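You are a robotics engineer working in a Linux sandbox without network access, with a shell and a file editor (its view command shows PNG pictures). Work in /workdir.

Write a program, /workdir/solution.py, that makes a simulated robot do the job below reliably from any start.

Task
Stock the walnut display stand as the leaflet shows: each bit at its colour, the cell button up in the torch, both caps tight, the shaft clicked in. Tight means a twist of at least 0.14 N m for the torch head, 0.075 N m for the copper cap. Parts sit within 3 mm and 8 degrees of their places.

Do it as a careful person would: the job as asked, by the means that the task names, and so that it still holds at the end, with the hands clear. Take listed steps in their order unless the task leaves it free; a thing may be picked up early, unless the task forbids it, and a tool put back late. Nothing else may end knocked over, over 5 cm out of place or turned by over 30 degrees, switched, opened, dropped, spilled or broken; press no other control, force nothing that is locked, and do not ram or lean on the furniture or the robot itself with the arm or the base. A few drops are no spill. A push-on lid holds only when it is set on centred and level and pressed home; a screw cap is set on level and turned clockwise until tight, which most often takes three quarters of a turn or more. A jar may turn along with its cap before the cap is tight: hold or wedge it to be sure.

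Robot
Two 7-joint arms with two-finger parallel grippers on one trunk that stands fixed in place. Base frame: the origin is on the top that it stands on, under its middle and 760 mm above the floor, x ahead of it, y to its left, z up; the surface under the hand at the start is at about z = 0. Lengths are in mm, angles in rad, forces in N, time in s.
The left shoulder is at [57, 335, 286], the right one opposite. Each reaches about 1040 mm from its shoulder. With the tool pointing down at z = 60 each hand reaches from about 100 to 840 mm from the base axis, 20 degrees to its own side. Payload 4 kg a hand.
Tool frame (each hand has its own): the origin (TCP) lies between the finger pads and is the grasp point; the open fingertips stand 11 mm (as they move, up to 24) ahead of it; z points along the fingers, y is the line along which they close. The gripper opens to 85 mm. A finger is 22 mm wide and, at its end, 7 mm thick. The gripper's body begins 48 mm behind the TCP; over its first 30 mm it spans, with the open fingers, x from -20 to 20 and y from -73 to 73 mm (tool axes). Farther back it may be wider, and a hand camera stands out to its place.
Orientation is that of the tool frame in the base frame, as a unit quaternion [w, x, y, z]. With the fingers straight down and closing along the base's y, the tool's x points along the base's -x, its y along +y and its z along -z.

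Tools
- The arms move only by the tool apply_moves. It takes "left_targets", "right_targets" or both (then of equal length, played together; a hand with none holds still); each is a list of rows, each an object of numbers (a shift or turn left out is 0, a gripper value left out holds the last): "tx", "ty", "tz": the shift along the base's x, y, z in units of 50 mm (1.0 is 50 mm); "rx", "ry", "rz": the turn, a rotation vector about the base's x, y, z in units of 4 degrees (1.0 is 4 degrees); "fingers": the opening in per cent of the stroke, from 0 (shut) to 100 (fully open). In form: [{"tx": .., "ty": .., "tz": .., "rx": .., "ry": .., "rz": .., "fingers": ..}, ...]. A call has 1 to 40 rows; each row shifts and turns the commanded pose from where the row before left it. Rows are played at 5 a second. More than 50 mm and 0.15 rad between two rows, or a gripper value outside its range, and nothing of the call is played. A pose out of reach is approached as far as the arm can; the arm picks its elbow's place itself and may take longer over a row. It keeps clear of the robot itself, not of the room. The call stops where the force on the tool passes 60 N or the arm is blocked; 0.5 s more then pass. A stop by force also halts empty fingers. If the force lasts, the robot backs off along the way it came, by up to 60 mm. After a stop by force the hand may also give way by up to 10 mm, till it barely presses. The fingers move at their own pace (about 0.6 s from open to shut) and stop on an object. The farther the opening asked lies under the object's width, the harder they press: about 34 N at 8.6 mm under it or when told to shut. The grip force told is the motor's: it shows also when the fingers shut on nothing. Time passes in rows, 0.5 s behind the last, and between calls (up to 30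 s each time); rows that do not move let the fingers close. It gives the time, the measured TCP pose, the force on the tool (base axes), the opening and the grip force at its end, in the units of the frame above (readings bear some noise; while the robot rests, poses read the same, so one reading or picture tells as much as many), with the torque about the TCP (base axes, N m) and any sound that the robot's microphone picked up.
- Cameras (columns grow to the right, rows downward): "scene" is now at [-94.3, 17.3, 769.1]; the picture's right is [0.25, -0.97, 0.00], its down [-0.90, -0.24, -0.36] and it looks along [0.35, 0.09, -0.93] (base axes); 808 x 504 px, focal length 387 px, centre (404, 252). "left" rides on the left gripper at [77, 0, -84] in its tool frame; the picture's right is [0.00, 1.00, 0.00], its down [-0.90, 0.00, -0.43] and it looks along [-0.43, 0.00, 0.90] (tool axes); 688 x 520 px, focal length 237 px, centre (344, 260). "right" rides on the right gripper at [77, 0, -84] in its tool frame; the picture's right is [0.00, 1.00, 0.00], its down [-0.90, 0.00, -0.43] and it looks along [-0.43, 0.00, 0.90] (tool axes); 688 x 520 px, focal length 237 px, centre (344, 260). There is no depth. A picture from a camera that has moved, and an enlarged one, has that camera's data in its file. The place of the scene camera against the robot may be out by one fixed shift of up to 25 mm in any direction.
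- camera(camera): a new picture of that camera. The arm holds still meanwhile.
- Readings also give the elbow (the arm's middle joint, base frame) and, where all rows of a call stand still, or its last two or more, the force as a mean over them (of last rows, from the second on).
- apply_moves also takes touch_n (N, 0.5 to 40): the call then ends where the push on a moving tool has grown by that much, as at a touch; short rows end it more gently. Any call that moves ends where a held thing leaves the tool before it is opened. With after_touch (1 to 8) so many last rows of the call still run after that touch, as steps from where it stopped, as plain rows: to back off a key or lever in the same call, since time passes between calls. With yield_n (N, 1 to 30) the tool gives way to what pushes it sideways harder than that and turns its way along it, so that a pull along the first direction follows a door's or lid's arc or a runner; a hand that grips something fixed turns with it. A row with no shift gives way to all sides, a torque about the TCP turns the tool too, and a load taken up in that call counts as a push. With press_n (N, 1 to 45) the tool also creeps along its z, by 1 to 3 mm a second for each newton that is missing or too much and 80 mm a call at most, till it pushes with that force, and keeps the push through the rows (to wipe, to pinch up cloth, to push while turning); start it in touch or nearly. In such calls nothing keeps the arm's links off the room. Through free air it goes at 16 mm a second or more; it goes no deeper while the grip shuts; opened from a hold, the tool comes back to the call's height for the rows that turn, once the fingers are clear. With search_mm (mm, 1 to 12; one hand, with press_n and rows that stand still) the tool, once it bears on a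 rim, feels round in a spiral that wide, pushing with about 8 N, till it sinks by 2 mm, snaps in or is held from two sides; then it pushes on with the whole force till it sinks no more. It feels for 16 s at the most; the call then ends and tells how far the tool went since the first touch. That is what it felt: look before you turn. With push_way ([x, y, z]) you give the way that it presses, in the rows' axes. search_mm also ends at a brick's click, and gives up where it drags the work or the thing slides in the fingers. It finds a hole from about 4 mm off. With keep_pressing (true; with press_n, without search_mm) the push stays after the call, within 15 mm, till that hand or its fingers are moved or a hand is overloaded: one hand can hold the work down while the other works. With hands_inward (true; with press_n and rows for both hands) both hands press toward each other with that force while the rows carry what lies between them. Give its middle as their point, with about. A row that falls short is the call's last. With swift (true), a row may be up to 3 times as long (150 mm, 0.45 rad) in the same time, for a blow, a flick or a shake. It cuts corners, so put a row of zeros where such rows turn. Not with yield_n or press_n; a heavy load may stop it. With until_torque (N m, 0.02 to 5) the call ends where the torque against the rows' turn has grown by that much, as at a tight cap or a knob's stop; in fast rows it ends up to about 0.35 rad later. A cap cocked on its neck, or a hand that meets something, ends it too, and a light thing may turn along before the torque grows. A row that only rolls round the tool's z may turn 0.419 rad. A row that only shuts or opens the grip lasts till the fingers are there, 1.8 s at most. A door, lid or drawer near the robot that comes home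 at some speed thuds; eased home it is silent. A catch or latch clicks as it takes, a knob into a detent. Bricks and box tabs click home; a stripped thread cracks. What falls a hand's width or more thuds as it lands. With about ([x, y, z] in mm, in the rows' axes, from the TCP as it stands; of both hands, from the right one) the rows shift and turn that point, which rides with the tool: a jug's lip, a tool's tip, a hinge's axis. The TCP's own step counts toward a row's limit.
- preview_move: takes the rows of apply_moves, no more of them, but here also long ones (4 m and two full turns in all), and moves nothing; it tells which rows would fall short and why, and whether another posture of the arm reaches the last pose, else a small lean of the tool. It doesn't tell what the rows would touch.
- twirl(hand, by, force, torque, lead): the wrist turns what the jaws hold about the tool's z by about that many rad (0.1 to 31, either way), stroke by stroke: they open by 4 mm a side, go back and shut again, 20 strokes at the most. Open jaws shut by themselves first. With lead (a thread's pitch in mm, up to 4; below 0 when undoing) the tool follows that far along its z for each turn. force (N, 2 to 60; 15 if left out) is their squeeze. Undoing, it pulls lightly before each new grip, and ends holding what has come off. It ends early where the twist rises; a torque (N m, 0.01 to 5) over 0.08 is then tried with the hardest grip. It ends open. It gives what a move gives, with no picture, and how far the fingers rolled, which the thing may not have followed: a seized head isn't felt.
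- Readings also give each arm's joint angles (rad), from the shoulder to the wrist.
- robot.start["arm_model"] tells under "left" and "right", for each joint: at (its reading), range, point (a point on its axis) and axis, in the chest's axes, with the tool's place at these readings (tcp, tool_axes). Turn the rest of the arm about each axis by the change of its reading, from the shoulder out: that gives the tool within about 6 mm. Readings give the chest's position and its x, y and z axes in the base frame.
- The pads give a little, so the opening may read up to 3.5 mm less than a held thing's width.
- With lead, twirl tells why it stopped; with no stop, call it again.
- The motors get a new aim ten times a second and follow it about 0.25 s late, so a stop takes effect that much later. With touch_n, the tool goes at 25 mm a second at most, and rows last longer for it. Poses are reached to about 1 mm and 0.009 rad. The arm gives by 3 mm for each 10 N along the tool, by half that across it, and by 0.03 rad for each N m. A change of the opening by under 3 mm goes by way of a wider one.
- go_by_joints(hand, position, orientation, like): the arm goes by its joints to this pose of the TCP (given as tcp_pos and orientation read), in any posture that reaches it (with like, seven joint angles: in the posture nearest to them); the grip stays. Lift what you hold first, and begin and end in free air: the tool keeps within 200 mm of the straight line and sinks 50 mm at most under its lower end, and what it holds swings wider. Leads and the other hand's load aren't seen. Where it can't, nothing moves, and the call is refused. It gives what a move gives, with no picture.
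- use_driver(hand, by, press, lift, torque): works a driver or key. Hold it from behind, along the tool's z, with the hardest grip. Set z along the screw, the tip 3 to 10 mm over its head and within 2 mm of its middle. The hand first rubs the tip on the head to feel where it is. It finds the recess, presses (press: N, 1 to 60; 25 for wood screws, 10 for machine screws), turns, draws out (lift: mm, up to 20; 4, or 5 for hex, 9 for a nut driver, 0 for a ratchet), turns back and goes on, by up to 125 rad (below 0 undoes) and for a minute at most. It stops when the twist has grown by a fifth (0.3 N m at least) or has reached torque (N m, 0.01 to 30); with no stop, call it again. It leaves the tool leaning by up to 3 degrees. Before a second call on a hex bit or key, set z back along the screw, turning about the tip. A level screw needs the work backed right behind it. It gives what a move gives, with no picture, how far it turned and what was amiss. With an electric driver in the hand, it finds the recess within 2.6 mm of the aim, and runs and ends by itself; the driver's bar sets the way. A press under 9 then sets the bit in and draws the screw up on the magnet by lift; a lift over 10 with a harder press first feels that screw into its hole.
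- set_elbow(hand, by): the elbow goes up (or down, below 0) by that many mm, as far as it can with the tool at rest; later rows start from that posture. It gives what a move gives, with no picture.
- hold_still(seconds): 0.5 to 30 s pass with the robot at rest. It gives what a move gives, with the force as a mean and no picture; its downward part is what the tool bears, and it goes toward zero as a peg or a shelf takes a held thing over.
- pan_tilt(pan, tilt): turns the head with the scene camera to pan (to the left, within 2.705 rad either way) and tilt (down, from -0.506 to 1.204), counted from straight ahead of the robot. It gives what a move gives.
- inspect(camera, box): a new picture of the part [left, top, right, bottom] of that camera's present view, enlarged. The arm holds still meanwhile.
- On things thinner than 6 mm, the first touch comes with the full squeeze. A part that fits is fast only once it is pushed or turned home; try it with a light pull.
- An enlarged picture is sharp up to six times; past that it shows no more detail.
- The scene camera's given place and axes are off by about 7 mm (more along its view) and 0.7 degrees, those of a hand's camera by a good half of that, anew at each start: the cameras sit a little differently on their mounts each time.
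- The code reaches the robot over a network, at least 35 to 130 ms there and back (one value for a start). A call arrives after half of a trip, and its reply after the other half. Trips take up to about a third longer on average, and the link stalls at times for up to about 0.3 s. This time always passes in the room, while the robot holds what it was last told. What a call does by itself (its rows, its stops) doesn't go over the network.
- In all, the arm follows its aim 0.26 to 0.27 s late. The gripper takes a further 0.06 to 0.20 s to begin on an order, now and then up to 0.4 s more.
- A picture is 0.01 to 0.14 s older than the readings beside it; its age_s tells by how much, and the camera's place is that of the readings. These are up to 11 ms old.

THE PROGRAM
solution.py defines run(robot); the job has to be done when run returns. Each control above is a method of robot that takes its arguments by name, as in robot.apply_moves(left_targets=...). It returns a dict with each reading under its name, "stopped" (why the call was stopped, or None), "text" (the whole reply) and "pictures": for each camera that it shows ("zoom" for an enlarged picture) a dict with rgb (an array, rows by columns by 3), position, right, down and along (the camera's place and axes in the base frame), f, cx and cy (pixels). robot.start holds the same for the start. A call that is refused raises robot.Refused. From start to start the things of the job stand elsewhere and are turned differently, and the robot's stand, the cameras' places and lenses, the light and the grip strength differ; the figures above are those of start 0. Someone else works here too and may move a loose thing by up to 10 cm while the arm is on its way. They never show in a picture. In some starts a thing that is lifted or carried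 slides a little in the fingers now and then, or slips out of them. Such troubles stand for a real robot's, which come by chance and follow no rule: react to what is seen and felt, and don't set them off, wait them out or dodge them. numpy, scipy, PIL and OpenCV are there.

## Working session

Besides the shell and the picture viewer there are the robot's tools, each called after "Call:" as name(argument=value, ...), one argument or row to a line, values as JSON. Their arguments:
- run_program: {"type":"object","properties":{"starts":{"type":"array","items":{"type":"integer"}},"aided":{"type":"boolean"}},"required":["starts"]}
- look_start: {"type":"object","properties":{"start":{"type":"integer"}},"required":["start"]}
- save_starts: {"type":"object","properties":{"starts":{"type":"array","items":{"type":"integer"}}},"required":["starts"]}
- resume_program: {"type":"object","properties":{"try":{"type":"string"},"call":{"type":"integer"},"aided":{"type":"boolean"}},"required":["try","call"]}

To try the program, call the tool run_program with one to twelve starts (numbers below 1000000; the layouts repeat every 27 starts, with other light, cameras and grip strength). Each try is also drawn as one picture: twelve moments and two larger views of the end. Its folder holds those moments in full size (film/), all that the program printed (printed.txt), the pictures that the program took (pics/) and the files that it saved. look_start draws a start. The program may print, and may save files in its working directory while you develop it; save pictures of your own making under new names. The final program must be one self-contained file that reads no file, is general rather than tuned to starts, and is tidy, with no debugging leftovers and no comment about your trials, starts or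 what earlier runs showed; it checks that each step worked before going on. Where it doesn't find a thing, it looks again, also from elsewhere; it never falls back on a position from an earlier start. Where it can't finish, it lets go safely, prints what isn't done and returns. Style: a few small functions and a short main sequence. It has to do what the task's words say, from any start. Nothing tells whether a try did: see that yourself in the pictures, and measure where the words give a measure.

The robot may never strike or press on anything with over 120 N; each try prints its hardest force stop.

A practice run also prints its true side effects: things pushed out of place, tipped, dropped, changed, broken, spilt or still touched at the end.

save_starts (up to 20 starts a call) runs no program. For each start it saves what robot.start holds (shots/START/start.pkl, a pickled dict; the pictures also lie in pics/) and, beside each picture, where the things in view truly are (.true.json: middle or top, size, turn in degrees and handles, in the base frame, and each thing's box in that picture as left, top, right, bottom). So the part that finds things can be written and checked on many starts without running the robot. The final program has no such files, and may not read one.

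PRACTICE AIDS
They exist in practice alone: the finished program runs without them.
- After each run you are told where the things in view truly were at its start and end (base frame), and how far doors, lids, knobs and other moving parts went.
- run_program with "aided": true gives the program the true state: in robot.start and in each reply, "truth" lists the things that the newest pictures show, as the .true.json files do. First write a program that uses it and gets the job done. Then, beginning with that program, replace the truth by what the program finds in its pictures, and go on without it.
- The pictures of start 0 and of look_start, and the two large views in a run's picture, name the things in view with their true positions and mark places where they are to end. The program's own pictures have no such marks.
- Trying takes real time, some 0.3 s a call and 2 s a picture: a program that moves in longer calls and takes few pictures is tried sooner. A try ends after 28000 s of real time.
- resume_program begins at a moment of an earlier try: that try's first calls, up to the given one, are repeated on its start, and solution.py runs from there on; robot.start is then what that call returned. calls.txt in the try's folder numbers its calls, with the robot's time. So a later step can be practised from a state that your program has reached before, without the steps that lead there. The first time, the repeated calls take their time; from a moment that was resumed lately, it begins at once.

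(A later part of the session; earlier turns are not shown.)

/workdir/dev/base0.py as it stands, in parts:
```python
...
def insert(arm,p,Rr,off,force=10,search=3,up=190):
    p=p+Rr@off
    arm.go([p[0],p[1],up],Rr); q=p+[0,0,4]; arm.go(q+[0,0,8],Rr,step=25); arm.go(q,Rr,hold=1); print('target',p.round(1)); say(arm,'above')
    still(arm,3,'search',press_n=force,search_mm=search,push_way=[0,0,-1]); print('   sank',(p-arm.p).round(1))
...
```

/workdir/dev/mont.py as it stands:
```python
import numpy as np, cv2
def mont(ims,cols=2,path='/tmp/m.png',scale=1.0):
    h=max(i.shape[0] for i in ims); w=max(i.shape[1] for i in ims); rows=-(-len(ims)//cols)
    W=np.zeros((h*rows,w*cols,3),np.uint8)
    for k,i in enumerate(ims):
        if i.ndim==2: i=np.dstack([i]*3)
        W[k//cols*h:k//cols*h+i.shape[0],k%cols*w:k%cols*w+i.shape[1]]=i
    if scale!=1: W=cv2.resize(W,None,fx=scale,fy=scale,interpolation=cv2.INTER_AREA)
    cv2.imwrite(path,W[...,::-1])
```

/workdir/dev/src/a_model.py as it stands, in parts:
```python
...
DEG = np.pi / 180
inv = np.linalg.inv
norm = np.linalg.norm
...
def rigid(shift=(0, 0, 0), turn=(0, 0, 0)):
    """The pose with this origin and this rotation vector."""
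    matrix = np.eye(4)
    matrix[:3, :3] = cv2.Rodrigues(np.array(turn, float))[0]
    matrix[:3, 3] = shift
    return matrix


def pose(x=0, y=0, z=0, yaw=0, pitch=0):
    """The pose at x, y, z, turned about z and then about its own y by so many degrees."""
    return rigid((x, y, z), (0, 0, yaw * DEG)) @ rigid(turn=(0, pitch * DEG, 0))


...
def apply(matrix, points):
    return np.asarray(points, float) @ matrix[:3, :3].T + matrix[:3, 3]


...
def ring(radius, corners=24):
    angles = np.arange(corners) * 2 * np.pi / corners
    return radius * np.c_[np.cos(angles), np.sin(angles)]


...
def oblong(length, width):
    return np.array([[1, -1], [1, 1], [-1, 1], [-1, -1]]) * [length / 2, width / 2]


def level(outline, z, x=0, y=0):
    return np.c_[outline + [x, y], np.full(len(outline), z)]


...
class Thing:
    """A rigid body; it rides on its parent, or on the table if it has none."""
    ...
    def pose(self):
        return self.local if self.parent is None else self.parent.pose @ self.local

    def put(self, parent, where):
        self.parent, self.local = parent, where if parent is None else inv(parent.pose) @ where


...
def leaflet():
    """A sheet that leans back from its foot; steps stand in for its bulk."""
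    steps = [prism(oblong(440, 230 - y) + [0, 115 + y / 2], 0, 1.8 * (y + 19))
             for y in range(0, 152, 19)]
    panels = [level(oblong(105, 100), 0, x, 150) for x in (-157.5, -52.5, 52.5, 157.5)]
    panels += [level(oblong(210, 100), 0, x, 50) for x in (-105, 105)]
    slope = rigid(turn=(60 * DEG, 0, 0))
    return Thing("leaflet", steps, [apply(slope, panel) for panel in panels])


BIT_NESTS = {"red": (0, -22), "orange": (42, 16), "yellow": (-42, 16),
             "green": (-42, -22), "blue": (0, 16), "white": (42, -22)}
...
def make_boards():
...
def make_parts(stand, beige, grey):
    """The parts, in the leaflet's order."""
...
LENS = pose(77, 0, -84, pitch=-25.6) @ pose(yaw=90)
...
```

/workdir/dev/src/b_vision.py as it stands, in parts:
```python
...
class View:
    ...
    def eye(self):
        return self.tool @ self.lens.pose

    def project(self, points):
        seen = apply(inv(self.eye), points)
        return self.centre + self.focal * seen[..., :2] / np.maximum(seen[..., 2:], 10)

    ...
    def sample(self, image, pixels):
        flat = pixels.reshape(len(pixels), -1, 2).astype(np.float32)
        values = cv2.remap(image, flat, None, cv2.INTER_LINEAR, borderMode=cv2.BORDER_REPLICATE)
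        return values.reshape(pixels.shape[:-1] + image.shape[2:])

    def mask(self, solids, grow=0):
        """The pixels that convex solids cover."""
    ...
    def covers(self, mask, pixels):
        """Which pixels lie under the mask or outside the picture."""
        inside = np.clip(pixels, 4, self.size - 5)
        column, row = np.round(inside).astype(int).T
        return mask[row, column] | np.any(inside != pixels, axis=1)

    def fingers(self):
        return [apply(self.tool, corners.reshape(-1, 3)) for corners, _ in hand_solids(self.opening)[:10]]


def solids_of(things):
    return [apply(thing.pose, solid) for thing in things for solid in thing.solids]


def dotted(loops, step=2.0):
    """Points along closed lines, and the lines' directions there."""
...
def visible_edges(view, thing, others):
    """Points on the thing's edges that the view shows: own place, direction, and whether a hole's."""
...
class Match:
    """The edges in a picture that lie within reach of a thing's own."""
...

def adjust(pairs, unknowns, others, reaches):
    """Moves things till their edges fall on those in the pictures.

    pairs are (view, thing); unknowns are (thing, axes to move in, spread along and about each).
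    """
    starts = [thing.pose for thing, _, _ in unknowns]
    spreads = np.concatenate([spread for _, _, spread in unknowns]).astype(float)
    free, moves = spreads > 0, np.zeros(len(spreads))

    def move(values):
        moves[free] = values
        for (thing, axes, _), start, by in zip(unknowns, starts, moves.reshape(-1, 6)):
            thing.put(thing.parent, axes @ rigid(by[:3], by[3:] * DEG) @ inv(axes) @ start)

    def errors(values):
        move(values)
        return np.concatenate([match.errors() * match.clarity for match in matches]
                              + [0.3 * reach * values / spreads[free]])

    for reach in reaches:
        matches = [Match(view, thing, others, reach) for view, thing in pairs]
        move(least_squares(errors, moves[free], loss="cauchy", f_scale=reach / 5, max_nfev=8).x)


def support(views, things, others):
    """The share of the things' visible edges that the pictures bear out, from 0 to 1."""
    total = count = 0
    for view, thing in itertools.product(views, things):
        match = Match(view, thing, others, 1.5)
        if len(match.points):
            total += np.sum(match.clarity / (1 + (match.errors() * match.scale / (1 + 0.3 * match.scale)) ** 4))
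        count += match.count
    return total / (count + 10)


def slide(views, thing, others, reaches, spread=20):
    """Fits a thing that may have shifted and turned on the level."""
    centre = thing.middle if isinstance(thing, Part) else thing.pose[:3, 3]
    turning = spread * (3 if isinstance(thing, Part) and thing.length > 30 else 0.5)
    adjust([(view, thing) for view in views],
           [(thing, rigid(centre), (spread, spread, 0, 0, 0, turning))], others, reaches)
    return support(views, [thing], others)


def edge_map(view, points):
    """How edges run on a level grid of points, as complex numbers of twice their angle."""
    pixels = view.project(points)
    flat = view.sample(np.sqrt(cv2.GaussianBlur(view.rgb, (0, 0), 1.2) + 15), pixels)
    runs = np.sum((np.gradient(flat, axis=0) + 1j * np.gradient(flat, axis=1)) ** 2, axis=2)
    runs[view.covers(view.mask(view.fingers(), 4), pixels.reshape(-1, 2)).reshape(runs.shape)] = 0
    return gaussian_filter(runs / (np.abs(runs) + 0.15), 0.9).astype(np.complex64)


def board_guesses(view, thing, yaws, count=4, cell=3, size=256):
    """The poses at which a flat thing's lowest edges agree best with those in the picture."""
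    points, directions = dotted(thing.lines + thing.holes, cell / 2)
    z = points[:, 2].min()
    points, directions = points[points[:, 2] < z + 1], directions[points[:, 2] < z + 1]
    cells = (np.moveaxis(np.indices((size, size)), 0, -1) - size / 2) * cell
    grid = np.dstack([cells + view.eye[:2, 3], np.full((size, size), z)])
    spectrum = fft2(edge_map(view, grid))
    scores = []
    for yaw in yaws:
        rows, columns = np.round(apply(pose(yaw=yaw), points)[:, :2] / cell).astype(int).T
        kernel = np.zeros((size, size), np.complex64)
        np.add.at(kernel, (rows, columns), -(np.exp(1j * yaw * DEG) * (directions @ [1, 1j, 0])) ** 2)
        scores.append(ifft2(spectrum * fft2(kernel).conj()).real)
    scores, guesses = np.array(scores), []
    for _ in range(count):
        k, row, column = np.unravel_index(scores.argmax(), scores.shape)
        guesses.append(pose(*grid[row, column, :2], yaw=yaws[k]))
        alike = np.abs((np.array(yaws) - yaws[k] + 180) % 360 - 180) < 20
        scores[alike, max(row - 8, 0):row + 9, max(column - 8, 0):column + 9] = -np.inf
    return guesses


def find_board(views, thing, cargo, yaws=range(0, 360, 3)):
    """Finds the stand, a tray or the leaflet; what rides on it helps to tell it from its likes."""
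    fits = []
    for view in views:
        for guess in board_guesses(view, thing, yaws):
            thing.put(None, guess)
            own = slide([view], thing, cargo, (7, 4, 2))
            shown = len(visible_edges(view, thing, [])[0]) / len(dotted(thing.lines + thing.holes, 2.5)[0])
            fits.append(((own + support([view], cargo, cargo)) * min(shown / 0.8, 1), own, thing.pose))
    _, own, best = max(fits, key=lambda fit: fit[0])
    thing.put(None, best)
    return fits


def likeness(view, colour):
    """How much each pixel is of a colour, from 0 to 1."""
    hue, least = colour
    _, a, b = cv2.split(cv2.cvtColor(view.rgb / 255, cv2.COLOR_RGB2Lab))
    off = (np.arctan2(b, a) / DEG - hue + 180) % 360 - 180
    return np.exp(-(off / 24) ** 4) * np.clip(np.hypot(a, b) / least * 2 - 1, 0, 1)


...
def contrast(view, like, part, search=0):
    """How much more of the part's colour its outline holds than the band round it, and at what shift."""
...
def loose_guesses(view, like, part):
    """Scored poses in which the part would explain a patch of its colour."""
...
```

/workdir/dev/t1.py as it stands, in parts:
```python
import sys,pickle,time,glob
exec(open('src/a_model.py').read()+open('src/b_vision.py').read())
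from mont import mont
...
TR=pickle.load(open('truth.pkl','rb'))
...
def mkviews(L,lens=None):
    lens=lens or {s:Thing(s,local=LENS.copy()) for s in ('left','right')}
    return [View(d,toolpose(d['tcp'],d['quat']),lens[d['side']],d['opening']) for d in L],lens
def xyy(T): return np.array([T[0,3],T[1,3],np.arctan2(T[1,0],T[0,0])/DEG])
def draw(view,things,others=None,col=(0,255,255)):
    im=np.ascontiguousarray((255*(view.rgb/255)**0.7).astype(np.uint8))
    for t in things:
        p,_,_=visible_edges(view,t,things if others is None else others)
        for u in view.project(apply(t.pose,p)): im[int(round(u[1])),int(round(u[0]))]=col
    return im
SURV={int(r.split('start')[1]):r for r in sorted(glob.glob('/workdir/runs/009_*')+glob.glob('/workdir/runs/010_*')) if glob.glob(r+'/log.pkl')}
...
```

```bash
cd /workdir/dev; python3 - <<'E'
s=open('src/b_vision.py').read()
a=s.index('def adjust'); b=s.index('def support')
s=s[:a]+'''def adjust(pairs, unknowns, others, reaches, matches=None):
    """Moves things till their edges fall on those in the pictures.

    pairs are (view, thing); unknowns are (thing, axes to move in, spread along and about each).
    Matches that are given serve for the first round.
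    """
    starts = [thing.pose for thing, _, _ in unknowns]
    spreads = np.concatenate([spread for _, _, spread in unknowns]).astype(float)
    free, moves = spreads > 0, np.zeros(len(spreads))

    def move(values):
        moves[free] = values
        for (thing, axes, _), start, by in zip(unknowns, starts, moves.reshape(-1, 6)):
            thing.put(thing.parent, axes @ rigid(by[:3], by[3:] * DEG) @ inv(axes) @ start)

    def errors(values):
        move(values)
        return np.concatenate([match.errors() * match.clarity for match in matches]
                              + [0.2 * reach * values / spreads[free]])

    for reach in reaches:
        matches = matches or [Match(view, thing, others, reach) for view, thing in pairs]
        move(least_squares(errors, moves[free], loss="cauchy", f_scale=reach / 5, max_nfev=8).x)
        matches = None


'''+s[b:]
a=s.index('def slide'); b=s.index('def edge_map')
s=s[:a]+'''def slide(views, thing, others, reaches, spread=20, riders=()):
    """Fits a thing that may have shifted and turned on the level; gives its support."""
    centre = apply(thing.pose, thing.solids[0].mean(0))
    turning = spread * 50 / np.ptp(solids_of([thing])[0][:, :2], axis=0).max()
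    adjust(list(itertools.product(views, [thing, *riders])),
           [(thing, rigid(centre), (spread, spread, 0, 0, 0, turning))], others, reaches)
    return support(views, [thing, *riders], others)


'''+s[b:]
a=s.index('def find_board'); b=s.index('def likeness')
s=s[:a]+'''def find_board(views, thing, riders=(), taken=(), yaws=range(0, 360, 3)):
    """Finds the stand, a tray or the leaflet away from the things taken; gives its support."""
    whole = len(dotted(thing.lines + thing.holes, 2.5)[0])
    fits, tried = [(0, thing.local)], []
    for guess in [guess for view in views for guess in board_guesses(view, thing, yaws)]:
        if (any(norm((guess - other.pose)[:3, 3]) < 100 for other in taken)
                or any(norm(inv(guess) @ other - np.eye(4), axis=0).max() < 8 and guess[:, 0] @ other[:, 0] > 0
                       for other in tried)):
            continue
        tried.append(guess)
        thing.put(None, guess)
        score = slide(views, thing, riders, (7, 4, 2), riders=riders)
        shown = sum(len(visible_edges(view, thing, [])[0]) for view in views) / whole
        fits.append((score * min(shown / 0.7, 1), thing.pose))
    score, thing.local = max(fits, key=lambda fit: fit[0])
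    thing.fits = fits
    return score


'''+s[b:]
s=s.rstrip('\n')+'''


def find_loose(views, part, others):
    """Finds a part by its colour and outline, standing or lying on the table or in its nest."""
    others = [other for other in others if other is not part and other.local is not None]
    boards = [other for other in others if not isinstance(other, Part)]
    guesses, likes = [], [likeness(view, part.colour) for view in views]
    for view, like in zip(views, likes):
        free = like * ~view.mask(solids_of(others), 1)
        found = sorted(loose_guesses(view, free, part), key=lambda guess: -guess[0])
        upright = [guess for guess in found if guess[1][2, 2] > 0.5]
        lying = [guess for guess in found if guess[1][2, 2] < 0.5]
        guesses += [(None, where) for score, where in upright[:3] + lying[:4] if score > 0.15]
    fits = []
    for parent, where in [(part.tray, part.tray.pose @ pose(*part.nest))] + guesses:
        part.put(parent, where)
        edges = slide(views, part, others, (4, 2), 5) if parent is None else support(views, [part], others)
        colour = max(contrast(view, like, part)[0] for view, like in zip(views, likes))
        fits.append((edges + colour, edges, colour, parent, part.pose))
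    fits.sort(key=lambda fit: -fit[0])
    part.put(*fits[0][-2:])
    return fits


'''
open('src/b_vision.py','w').write(s)
E
cat > t2.py <<'E'
from t1 import *
def rival(b):
    f=sorted(b.fits,key=lambda x:-x[0]); return max([x[0] for x in f if x[1] is not None and (norm(x[1]-b.pose)>25 or norm(x[1][:3,:3]-b.pose[:3,:3])>.5)]+[0])
def quick(n):
    V,lens=mkviews(pickle.load(open(SURV[n]+'/log.pkl','rb')))
    B=make_boards(); P=make_parts(*B); lf=leaflet()
    for p in P: p.parent,p.local=p.tray,pose(*p.nest)
    tt=TR[n]['walnut display stand']; true=pose(*tt['centre'][:2],yaw=tt['yaw']); M=[]
    for v in V:
        B[0].local=true
        if find_board([v],B[0],yaws=[tt['yaw']])>0.15 and norm(B[0].pose-true)<25: M.append(Match(v,B[0],[],3))
    B[0].local=true
    adjust([(v,B[0]) for v in V],[(l,LENS,(3,3,3,.5,.5,.5)) for l in lens.values()],[],(15,3,2),M)
    o=f'{n}: '
    for k,b in enumerate([*B[1:],lf]):
        s=find_board(V,b,[p for p in P[4:] if p.tray is b],B[:k+1],*([range(-105,-74,2)] if b is lf else []))
        o+=f"{xyy(b.pose).round()} {s:.2f} r{rival(b):.2f} | "
    return V,B,P,lf,o
if __name__=='__main__':
  C={}
  for n in SURV:
    t=time.time(); V,B,P,lf,o=quick(n); print(o,round(time.time()-t,1)); C[n]=([v.lens.local for v in V],[b.local for b in [*B,lf]])
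  pickle.dump(C,open('/tmp/q.pkl','wb'))
E
python3 t2.py
```

```text
0: [ 272. -205.  -90.] 0.59 r0.23 | [260. 256. -80.] 0.48 r0.15 | [380.  50. -90.] 0.34 r0.27 |  8.7
1: [ 273. -255.  -90.] 0.51 r0.18 | [255. 236. -89.] 0.49 r0.20 | [377.  10. -91.] 0.31 r0.28 |  10.1
16: [ 224. -206.  -90.] 0.57 r0.26 | [222. 261. -90.] 0.49 r0.12 | [328. -25. -90.] 0.32 r0.29 |  8.2
2: [ 273. -205.  -90.] 0.56 r0.20 | [273. 276. -90.] 0.47 r0.19 | [380.  50. -90.] 0.34 r0.29 |  12.2
5: [ 270. -255.  -90.] 0.44 r0.16 | [268. 228. -88.] 0.47 r0.14 | [379.  -3. -90.] 0.36 r0.24 |  10.8
21: [ 222. -205.  -90.] 0.56 r0.25 | [213. 283. -91.] 0.49 r0.17 | [329.   0. -90.] 0.24 r0.24 |  12.2
22: [ 272. -355.  -90.] 0.54 r0.19 | [270. 132. -97.] 0.33 r0.16 | [379. -99. -90.] 0.30 r0.28 |  11.3
24: [ 224. -155.  -90.] 0.57 r0.25 | [222. 326. -90.] 0.51 r0.19 | [329. 101. -89.] 0.34 r0.27 |  12.3
3: [ 274. -305.  -90.] 0.61 r0.22 | [259. 154. -82.] 0.50 r0.17 | [381. -52. -90.] 0.34 r0.27 |  13.2
6: [ 274. -155.  -90.] 0.50 r0.23 | [250. 308. -88.] 0.43 r0.15 | [380.  97. -90.] 0.27 r0.25 |  10.0
8: [ 272. -206.  -90.] 0.54 r0.24 | [257. 276. -88.] 0.44 r0.16 | [379.  49. -90.] 0.35 r0.27 |  12.7
```

```bash
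cd /workdir/dev; python3 - <<'E'
s=open('src/b_vision.py').read()
a=s.index('def edge_map'); b=s.index('    scores, guesses = np.array(scores)')
s=s[:a]+'''def edge_map(views, points):
    """How edges run on a level grid of points, as complex numbers of twice their angle."""
    total, seen = 0, 0
    for view in views:
        pixels = view.project(points)
        flat = view.sample(np.sqrt(cv2.GaussianBlur(view.rgb, (0, 0), 1.2) + 15), pixels)
        runs = np.sum((np.gradient(flat, axis=0) + 1j * np.gradient(flat, axis=1)) ** 2, axis=2)
        shown = ~view.covers(view.mask(view.fingers(), 4), pixels.reshape(-1, 2)).reshape(runs.shape)
        total, seen = total + shown * runs / (np.abs(runs) + 0.15), seen + shown
    return gaussian_filter(total / np.maximum(seen, 1), 0.9).astype(np.complex64)


def board_guesses(views, thing, yaws, count=5, cell=3):
    """The poses at which a flat thing's lowest edges agree best with those in the pictures."""
    points, directions = dotted(thing.lines + thing.holes, cell / 2)
    z = points[:, 2].min()
    points, directions = points[points[:, 2] < z + 1], directions[points[:, 2] < z + 1]
    shape = (256, 256 if len(views) == 1 else 384)
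    cells = (np.moveaxis(np.indices(shape), 0, -1) - np.array(shape) / 2) * cell
    grid = np.dstack([cells + np.mean([view.eye[:2, 3] for view in views], 0), np.full(shape, z)])
    spectrum = fft2(edge_map(views, grid))
    scores = []
    for yaw in yaws:
        rows, columns = np.round(apply(pose(yaw=yaw), points)[:, :2] / cell).astype(int).T
        kernel = np.zeros(shape, np.complex64)
        np.add.at(kernel, (rows, columns), -(np.exp(1j * yaw * DEG) * (directions @ [1, 1j, 0])) ** 2)
        scores.append(ifft2(spectrum * fft2(kernel).conj()).real)
'''+s[b:]
a=s.index('    fits, tried = [(0'); b=s.index('        thing.put(None, guess)\n        score')
s=s[:a]+'''    fits = [(0, thing.local)]
    for guess in board_guesses(views, thing, yaws):
        if any(norm((guess - other.pose)[:3, 3]) < 100 for other in taken):
            continue
'''+s[b:]
open('src/b_vision.py','w').write(s)
s=open('src/a_model.py').read()
a=s.index('    panels = [level'); b=s.index('BIT_NESTS = ')
s=s[:a]+'''    sheet = apply(rigid(turn=(61 * DEG, 0, 0)), level(oblong(420, 297), 0, 0, 148.5))
    return Thing("leaflet", steps, [sheet])


'''+s[b:]
s=s.replace("oblong(440, 230 - y)","oblong(450, 230 - y)")
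open('src/a_model.py','w').write(s)
E
python3 t2.py
```

```text
0: [ 272. -205.  -90.] 0.59 r0.24 | [260. 256. -80.] 0.49 r0.18 | [380.  50. -90.] 0.70 r0.54 |  4.4
1: [ 273. -255.  -90.] 0.52 r0.18 | [255. 236. -89.] 0.49 r0.21 | [377.  10. -91.] 0.67 r0.53 |  3.6
16: [ 224. -206.  -90.] 0.62 r0.25 | [222. 261. -90.] 0.49 r0.19 | [333.  49. -88.] 0.37 r0.26 |  4.2
2: [ 273. -205.  -90.] 0.57 r0.21 | [273. 276. -90.] 0.48 r0.19 | [381.  50. -90.] 0.59 r0.46 |  3.8
5: [ 270. -255.  -90.] 0.45 r0.16 | [268. 228. -88.] 0.47 r0.14 | [380.  -2. -91.] 0.54 r0.22 |  3.8
21: [ 222. -205.  -90.] 0.55 r0.25 | [213. 283. -91.] 0.48 r0.16 | [329.  -3. -90.] 0.39 r0.36 |  3.7
22: [ 272. -355.  -90.] 0.55 r0.19 | [384. 554.   3.] 0.11 r0.09 | [ 392. -103.  -92.] 0.22 r0.20 |  4.0
24: [ 224. -155.  -90.] 0.57 r0.25 | [222. 326. -90.] 0.50 r0.19 | [330. 101. -89.] 0.45 r0.23 |  4.3
3: [ 274. -305.  -90.] 0.60 r0.22 | [259. 154. -82.] 0.50 r0.15 | [381. -51. -90.] 0.63 r0.51 |  4.5
6: [ 274. -155.  -90.] 0.50 r0.23 | [250. 308. -88.] 0.44 r0.14 | [380. 101. -90.] 0.47 r0.43 |  4.3
8: [ 272. -206.  -90.] 0.55 r0.24 | [257. 276. -88.] 0.44 r0.16 | [380.  51. -90.] 0.62 r0.55 |  4.2
```

```bash
cd /workdir/dev; cat > /tmp/v.py <<'E'
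import sys; sys.path.insert(0,'.')
from t2 import *
ims=[]
for n in (21,22):
    V,B,P,lf,o=quick(n); print(o); print([(round(s,2),xyy(p).round()) for s,p in lf.fits[1:]]); print([ (inv(LENS)@v.lens.local)[:3,3] for v in V])
    ims+=[draw(v,[*B,lf]) for v in V]
mont(ims,2,scale=.85)
E
python3 /tmp/v.py
```

```text
21: [ 222. -205.  -90.] 0.55 r0.25 | [213. 283. -91.] 0.48 r0.16 | [329.  -3. -90.] 0.39 r0.36 | 
[(np.float64(0.36), array([332.,  48., -89.])), (np.float64(0.23), array([331.,  76., -89.])), (np.float64(0.23), array([333.,  20., -88.])), (np.float64(0.21), array([331., 103., -88.])), (np.float64(0.39), array([329.,  -3., -90.]))]
[array([-5.4 , -1.13, -6.65]), array([-2.38,  0.83, -2.6 ])]
22: [ 272. -355.  -90.] 0.55 r0.19 | [384. 554.   3.] 0.11 r0.09 | [ 392. -103.  -92.] 0.22 r0.20 | 
[(np.float64(0.17), array([ 391., -135.,  -92.])), (np.float64(0.22), array([ 392., -103.,  -92.])), (np.float64(0.2), array([ 391., -160.,  -92.])), (np.float64(0.2), array([391., -70., -91.])), (np.float64(0.2), array([ 389., -187.,  -91.]))]
[array([-6.31, 18.69, -0.9 ]), array([2.49, 0.09, 0.72])]
```

View /tmp/m.png

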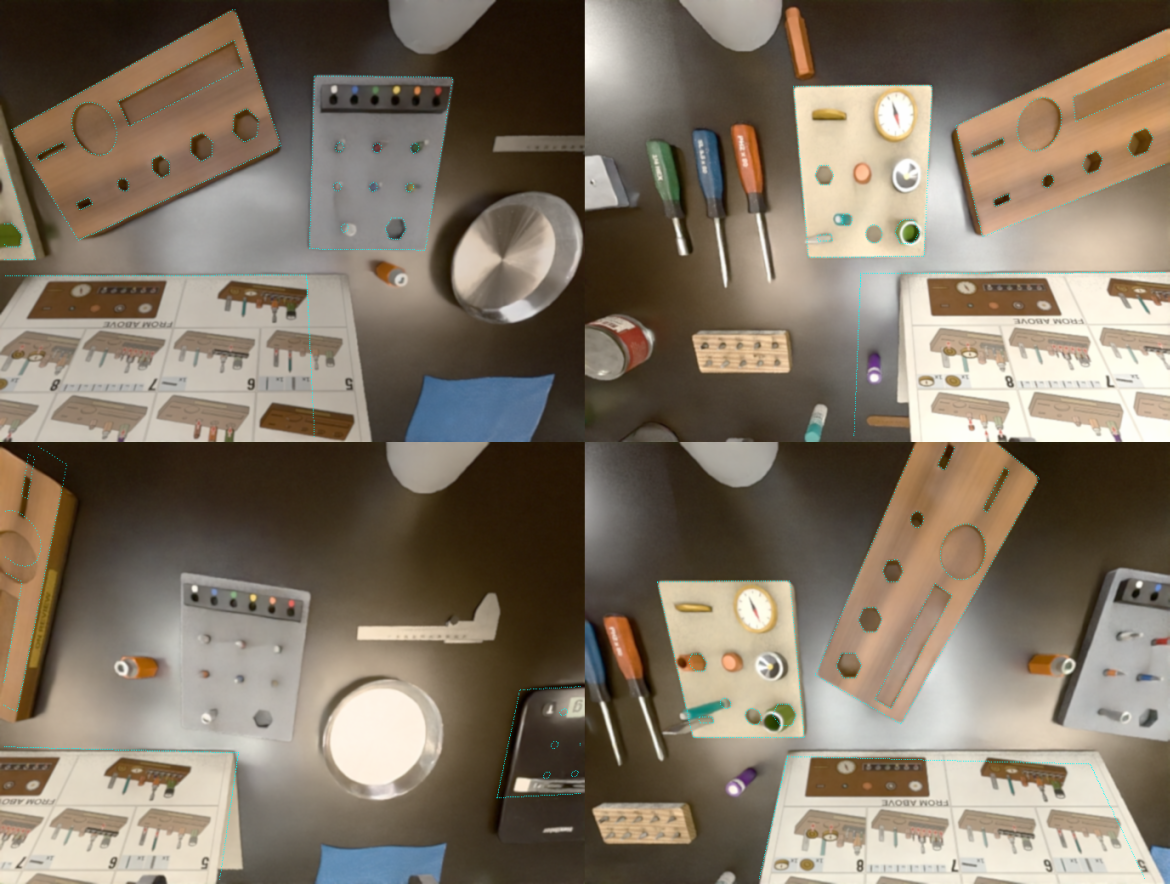

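```bash
cd /workdir/dev; sed -i 's/return Thing("leaflet", steps, \[sheet\])/return Thing("leaflet", steps, holes=[sheet[::-1]])/' src/a_model.py
cat > t3.py <<'E'
from t2 import *
NM={'torch barrel':'torch barrel','driver handle':'driver handle','copper capsule':'copper capsule','cell':'purple cell'}
for n in SURV:
    if n==22: continue
    V,B,P,lf,o=quick(n); print(o); t=time.time()
    for p in P[:4]: p.local=None
    for p in P[:4]:
        f=find_loose(V,p,[*B,*P]); tt=TR[n][NM[p.name]]
        r=[x for x in f if norm(apply(x[4],[0,0,p.length/2])-p.middle)>30 or x[4][:3,2]@p.pose[:3,2]<.8]
        print('  ',p.name[-6:],'nest' if p.parent else 'up' if p.pose[2,2]>.5 else f'lying{p.pose[:2,2]}',(p.middle-tt['centre']).round(),f"e{f[0][1]:.2f} c{f[0][2]:.2f}", f"rival e{r[0][1]:.2f} c{r[0][2]:.2f} {apply(r[0][4],[0,0,p.length/2]).round()}" if r else '', tt['tilt'] or '')
    print('   t',round(time.time()-t,1))
E
python3 t3.py
```

```text
0: [ 272. -205.  -90.] 0.59 r0.24 | [260. 256. -80.] 0.49 r0.18 | [380.  50. -90.] 0.70 r0.50 | 
   barrel nest [-0. -0. -0.] e0.46 c0.74 rival e0.23 c0.62 [ 272. -438.   12.] 
   handle lying[0.11 0.99] [  91. -140.  -34.] e0.29 c0.44 rival e0.37 c0.34 [ 260. -337.   10.] 
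   apsule up [-1. -1. -0.] e0.58 c0.40 rival e0.26 c0.44 [501.  61.   8.] 
   cell up [-3.  1. -0.] e0.21 c0.57 rival e0.09 c0.51 [ 496. -240.    9.] 
   t 11.4
1: [ 273. -255.  -90.] 0.52 r0.18 | [255. 236. -89.] 0.49 r0.21 | [377.  10. -91.] 0.68 r0.52 | 
   barrel lying[ 1.   -0.01] [-240. -228.  -24.] e0.27 c0.66 rival e0.30 c0.63 [ 511. -257.   36.] 
   handle lying[0.05 1.  ] [ 129. -476.  -28.] e0.21 c0.45 rival e0.26 c0.40 [486. 268.  10.] 
   apsule up [363. 435.  -0.] e0.21 c0.56 rival e0.43 c0.20 [ 240. -339.   26.] 
   cell nest [-0. -0. -0.] e0.31 c0.34  
   t 13.6
16: [ 224. -206.  -90.] 0.62 r0.25 | [222. 261. -90.] 0.49 r0.19 | [330.  51. -90.] 0.59 r0.36 | 
   barrel lying[ 1.   -0.05] [ -54. -282.  -29.] e0.30 c0.66 rival e0.25 c0.67 [ 215. -437.   12.] 
   handle lying[-0.16 -0.99] [ 144. -477.  -28.] e0.17 c0.57 rival e0.14 c0.59 [ 555. -163.   10.] 
   apsule lying[-0.14 -0.99] [307. 327. -18.] e0.29 c0.33 rival e0.25 c0.35 [437. -31.   8.] 
   cell up [ 0.  0. -0.] e0.38 c0.53 rival e0.20 c0.32 [ 466. -218.    9.] 
   t 17.1
2: [ 273. -205.  -90.] 0.57 r0.21 | [273. 276. -90.] 0.48 r0.19 | [381.  50. -90.] 0.60 r0.41 | 
   barrel nest [-0. -1. -0.] e0.40 c0.73 rival e0.19 c0.43 [ 268. -439.   12.] 
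   handle up [ 193. -590.   -0.] e0.34 c0.54 rival e0.26 c0.51 [ 616. -293.   10.] 
   apsule up [-78. 569.  -0.] e0.32 c0.31 rival e0.20 c0.39 [ 446. -231.    8.] 
   cell nest [-140.   -4.    4.] e0.30 c0.00  
   t 5.8
5: [ 270. -255.  -90.] 0.45 r0.16 | [268. 228. -88.] 0.47 r0.14 | [380.  -2. -91.] 0.54 r0.40 | 
   barrel up [ 1. -1. -0.] e0.37 c0.69 rival e0.18 c0.66 [ 269. -489.   12.] 
   handle up [ 2. -3. -0.] e0.53 c0.49 rival e0.09 c0.69 [ 441. -319.   38.] 
   apsule up [-1. -4. -0.] e0.32 c0.47 rival e0.20 c0.43 [ 499. -104.    8.] 
   cell up [ 1. -3. -0.] e0.18 c0.50 rival e0.09 c0.29 [ 408. -264.    9.] 
   t 8.6
21: [ 222. -205.  -90.] 0.55 r0.25 | [213. 283. -91.] 0.48 r0.16 | [330.  50. -90.] 0.59 r0.42 | 
   barrel lying[ 1.   -0.05] [ -57. -282.  -29.] e0.32 c0.66 rival e0.25 c0.72 [ 212. -437.   12.] 
   handle lying[-0.99 -0.15] [-228. -583.  -28.] e0.30 c0.65 rival e0.21 c0.66 [ 118. -269.   10.] 
   apsule lying[-0.05 -1.  ] [449. 102.  -0.] e0.18 c0.59 rival e0.16 c0.59 [ 552. -161.    8.] 90
   cell up [-1. -1. -0.] e0.25 c0.74 rival e0.17 c0.45 [ 466. -196.    9.] 
   t 18.1
24: [ 224. -155.  -90.] 0.57 r0.25 | [222. 326. -90.] 0.50 r0.19 | [330. 101. -90.] 0.47 r0.37 | 
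   barrel up [ 1.  2. -0.] e0.59 c0.76 rival e0.34 c0.62 [ 226. -387.   12.] 
   handle lying[-1.   -0.03] [-248. -661.  -28.] e0.26 c0.47 rival e0.27 c0.45 [345. 169.  38.] 
   apsule nest [ 2. -0. -0.] e0.48 c0.63 rival e0.28 c0.57 [348. 184.   8.] 
   cell up [ 2.  1. -0.] e0.42 c0.73 rival e0.22 c0.71 [ 368. -180.    9.] 
   t 17.8
3: [ 274. -305.  -90.] 0.60 r0.22 | [259. 154. -82.] 0.50 r0.15 | [381. -51. -90.] 0.63 r0.50 | 
   barrel up [ 1. -2. -0.] e0.50 c0.64 rival e0.20 c0.68 [309. -62.  12.] 
   handle up [-185. -582.   28.] e0.08 c0.64 rival e0.25 c0.41 [372. 198.  10.] 90
   apsule lying[-0.97  0.24] [ 293. -233.  -18.] e0.23 c0.56 rival e0.23 c0.55 [ 489. -625.   26.] 
   cell up [ 0. -0. -0.] e0.45 c0.70 rival e0.19 c0.43 [ 420. -312.    9.] 
   t 21.0
6: [ 274. -155.  -90.] 0.50 r0.23 | [250. 308. -88.] 0.44 r0.14 | [380. 101. -90.] 0.51 r0.39 | 
   barrel lying[ 1. -0.] [-125. -207.  -24.] e0.26 c0.70 rival e0.20 c0.71 [ 266. -385.   12.] 
   handle lying[-0.92  0.4 ] [-348. -535.  -28.] e0.20 c0.68 rival e0.18 c0.64 [ 169. -199.   10.] 
   apsule lying[-0.05 -1.  ] [443.  56.  -0.] e0.23 c0.55 rival e0.22 c0.55 [ 599. -129.    8.] 90
   cell up [-0.  0. -0.] e0.30 c0.62 rival e0.11 c0.36 [ 452. -132.    9.] 
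   t 18.9
8: [ 272. -206.  -90.] 0.55 r0.24 | [257. 276. -88.] 0.44 r0.16 | [380.  51. -90.] 0.63 r0.52 | 
   barrel nest [-1. -1. -0.] e0.40 c0.74 rival e0.18 c0.74 [ 270. -440.   12.] 
   handle up [-0. -0. -0.] e0.61 c0.57 rival e0.28 c0.34 [402. 139.  10.] 
   apsule lying[-0.17 -0.98] [250. 247. -18.] e0.33 c0.43 rival e0.51 c0.20 [ 253. -290.   26.] 
   cell up [-1. -1. -0.] e0.54 c0.72 rival e0.16 c0.38 [ 371. -197.    9.] 
   t 14.4
```

```bash
cd /workdir/dev; cat > /tmp/v.py <<'E'
import sys; sys.path.insert(0,'.')
from t2 import *
NM={'torch barrel':'torch barrel','driver handle':'driver handle','copper capsule':'copper capsule','cell':'purple cell'}
Q={}; ims=[]
def lab(c):
    L,a,b=cv2.cvtColor(np.float32(c).reshape(1,1,3)/255,cv2.COLOR_RGB2Lab)[0,0]; h,s,v=cv2.cvtColor(np.float32(c).reshape(1,1,3)/255,cv2.COLOR_RGB2HSV)[0,0]
    return f'h{h:3.0f} s{s:.2f} v{v:.2f}'
for n in SURV:
    if n==22: continue
    V,B,P,lf,o=quick(n); Q[n]=([v.lens.local for v in V],[b.local for b in [*B,lf]]); o=f'{n:2d} '
    for p in P[:4]:
        tt=TR[n][NM[p.name]]; c=np.array(tt['centre']); v=V[0 if c[1]>0 else 1]
        u=v.project(c).round().astype(int); im=cv2.copyMakeBorder(v.rgb,50,50,50,50,0)[u[1]+5:u[1]+95,u[0]+5:u[0]+95]; ims.append(cv2.resize(im,None,fx=1.6,fy=1.6,interpolation=cv2.INTER_CUBIC).clip(0,255).astype(np.uint8))
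        p.put(None,pose(*c,yaw=tt['yaw'])@pose(z=-p.length/2)) if tt['tilt']<30 else p.put(None,pose(*c,yaw=tt['yaw'],pitch=90)@pose(z=-p.length/2))
        m=v.mask(solids_of([p])[:1],-2)&~v.mask([apply(p.pose,level(ring(p.width*.5),p.length))])
        o+='| '+lab(np.median(v.rgb[m],0))+' '
    for v in V:
        m=v.mask([apply(lf.pose,lf.holes[0])],-5); w=v.rgb[m]; w=np.median(w[w.sum(1)>np.percentile(w.sum(1),50)],0); o+='| '+str(w.round())
    v=V[0 if B[0].pose[1,3]>0 else 1]; o+=' st '+lab(np.median(v.rgb[v.mask([apply(B[0].pose,B[0].lines[0])])],0))
    print(o)
pickle.dump(Q,open('/tmp/q.pkl','wb')); mont(ims,8)
E
python3 /tmp/v.py
```

```text
 0 | h 68 s0.67 v0.39 | h 26 s0.88 v0.57 | h 23 s0.72 v0.54 | h276 s0.64 v0.34 | [220. 205. 183.]| [230. 220. 200.] st h 24 s0.50 v0.56
 1 | h 73 s0.92 v0.23 | h 27 s0.98 v0.45 | h 24 s0.83 v0.45 | h331 s0.19 v0.61 | [210. 194. 172.]| [223. 208. 185.] st h 25 s0.51 v0.60
16 | h 62 s0.64 v0.40 | h 27 s0.97 v0.45 | h 22 s0.83 v0.45 | h291 s0.42 v0.39 | [220. 204. 176.]| [254. 235. 204.] st h 25 s0.50 v0.59
 2 | h 50 s0.81 v0.39 | h 28 s0.98 v0.45 | h 20 s0.92 v0.38 | h315 s0.70 v0.29 | [186. 182. 166.]| [253. 195. 153.] st h 26 s0.50 v0.49
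 5 | h 78 s0.74 v0.25 | h 28 s0.90 v0.47 | h 22 s0.77 v0.28 | h279 s0.30 v0.36 | [199. 193. 176.]| [183. 171. 152.] st h 26 s0.59 v0.43
21 | h 73 s0.29 v0.62 | h 26 s0.93 v0.40 | h 26 s0.31 v0.20 | h276 s0.63 v0.39 | [170. 161. 147.]| [254. 247. 224.] st h 25 s0.54 v0.42
24 | h 72 s0.83 v0.27 | h 26 s0.98 v0.41 | h 21 s0.69 v0.67 | h278 s0.36 v0.33 | [214. 198. 179.]| [202. 193. 179.] st h 24 s0.55 v0.54
 3 | h 77 s0.72 v0.27 | h 26 s0.37 v0.93 | h 25 s0.83 v0.34 | h277 s0.56 v0.36 | [254. 246. 216.]| [219. 217. 196.] st h 28 s0.51 v0.54
 6 | h 72 s0.81 v0.24 | h 17 s0.57 v0.42 | h 28 s0.51 v0.16 | h278 s0.50 v0.30 | [206. 197. 178.]| [201. 189. 169.] st h 24 s0.45 v0.58
 8 | h 65 s0.63 v0.40 | h 27 s0.94 v0.53 | h 24 s0.84 v0.41 | h309 s0.21 v0.45 | [197. 188. 167.]| [225. 208. 185.] st h 24 s0.49 v0.53
```

View /tmp/m.png

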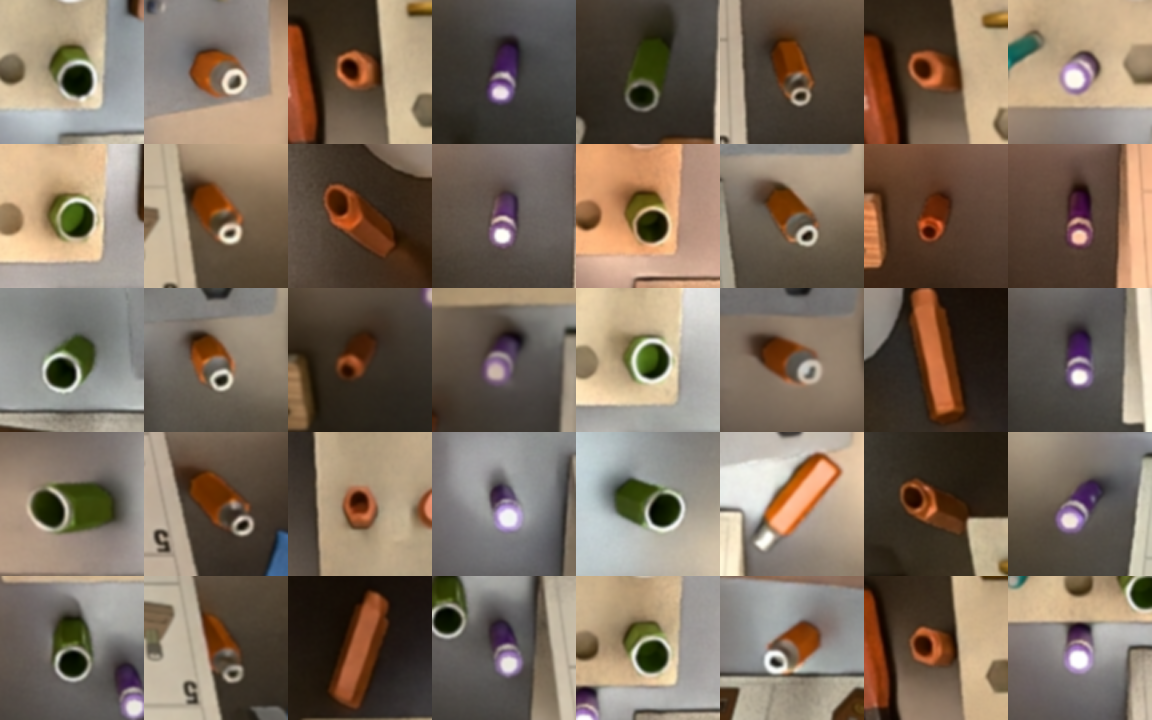

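```bash
cd /workdir/dev; cat > /tmp/v.py <<'E'
import sys; sys.path.insert(0,'.')
from t2 import *
Q=pickle.load(open('/tmp/q.pkl','rb')); ims=[]
def like(hsv,hue,tol,sat):
    off=(hsv[...,0]-hue+180)%360-180
    return np.exp(-(off/tol)**4)*np.clip((hsv[...,1]-sat)/0.15+0.5,0,1)
for n,k in ((2,1),(21,1),(3,0),(5,1),(16,1),(1,0)):
    V,lens=mkviews(pickle.load(open(SURV[n]+'/log.pkl','rb'))); v=V[k]; v.lens.local=Q[n][0][k]; lf=leaflet(); lf.local=Q[n][1][3]
    w=v.rgb[v.mask([apply(lf.pose,lf.holes[0])],-5)]; w=np.percentile(w,60,axis=0)
    rgb=v.rgb/w*w.mean(); hsv=cv2.cvtColor((rgb+4).astype(np.float32)/255,cv2.COLOR_RGB2HSV)
    o=np.dstack([like(hsv,20,16,.45),like(hsv,85,28,.35),like(hsv,270,30,.25)])
    ims.append((0.25*rgb+190*o).clip(0,255).astype(np.uint8))
mont(ims,2,scale=.8)
E
python3 /tmp/v.py
```

```text
(no output)
```

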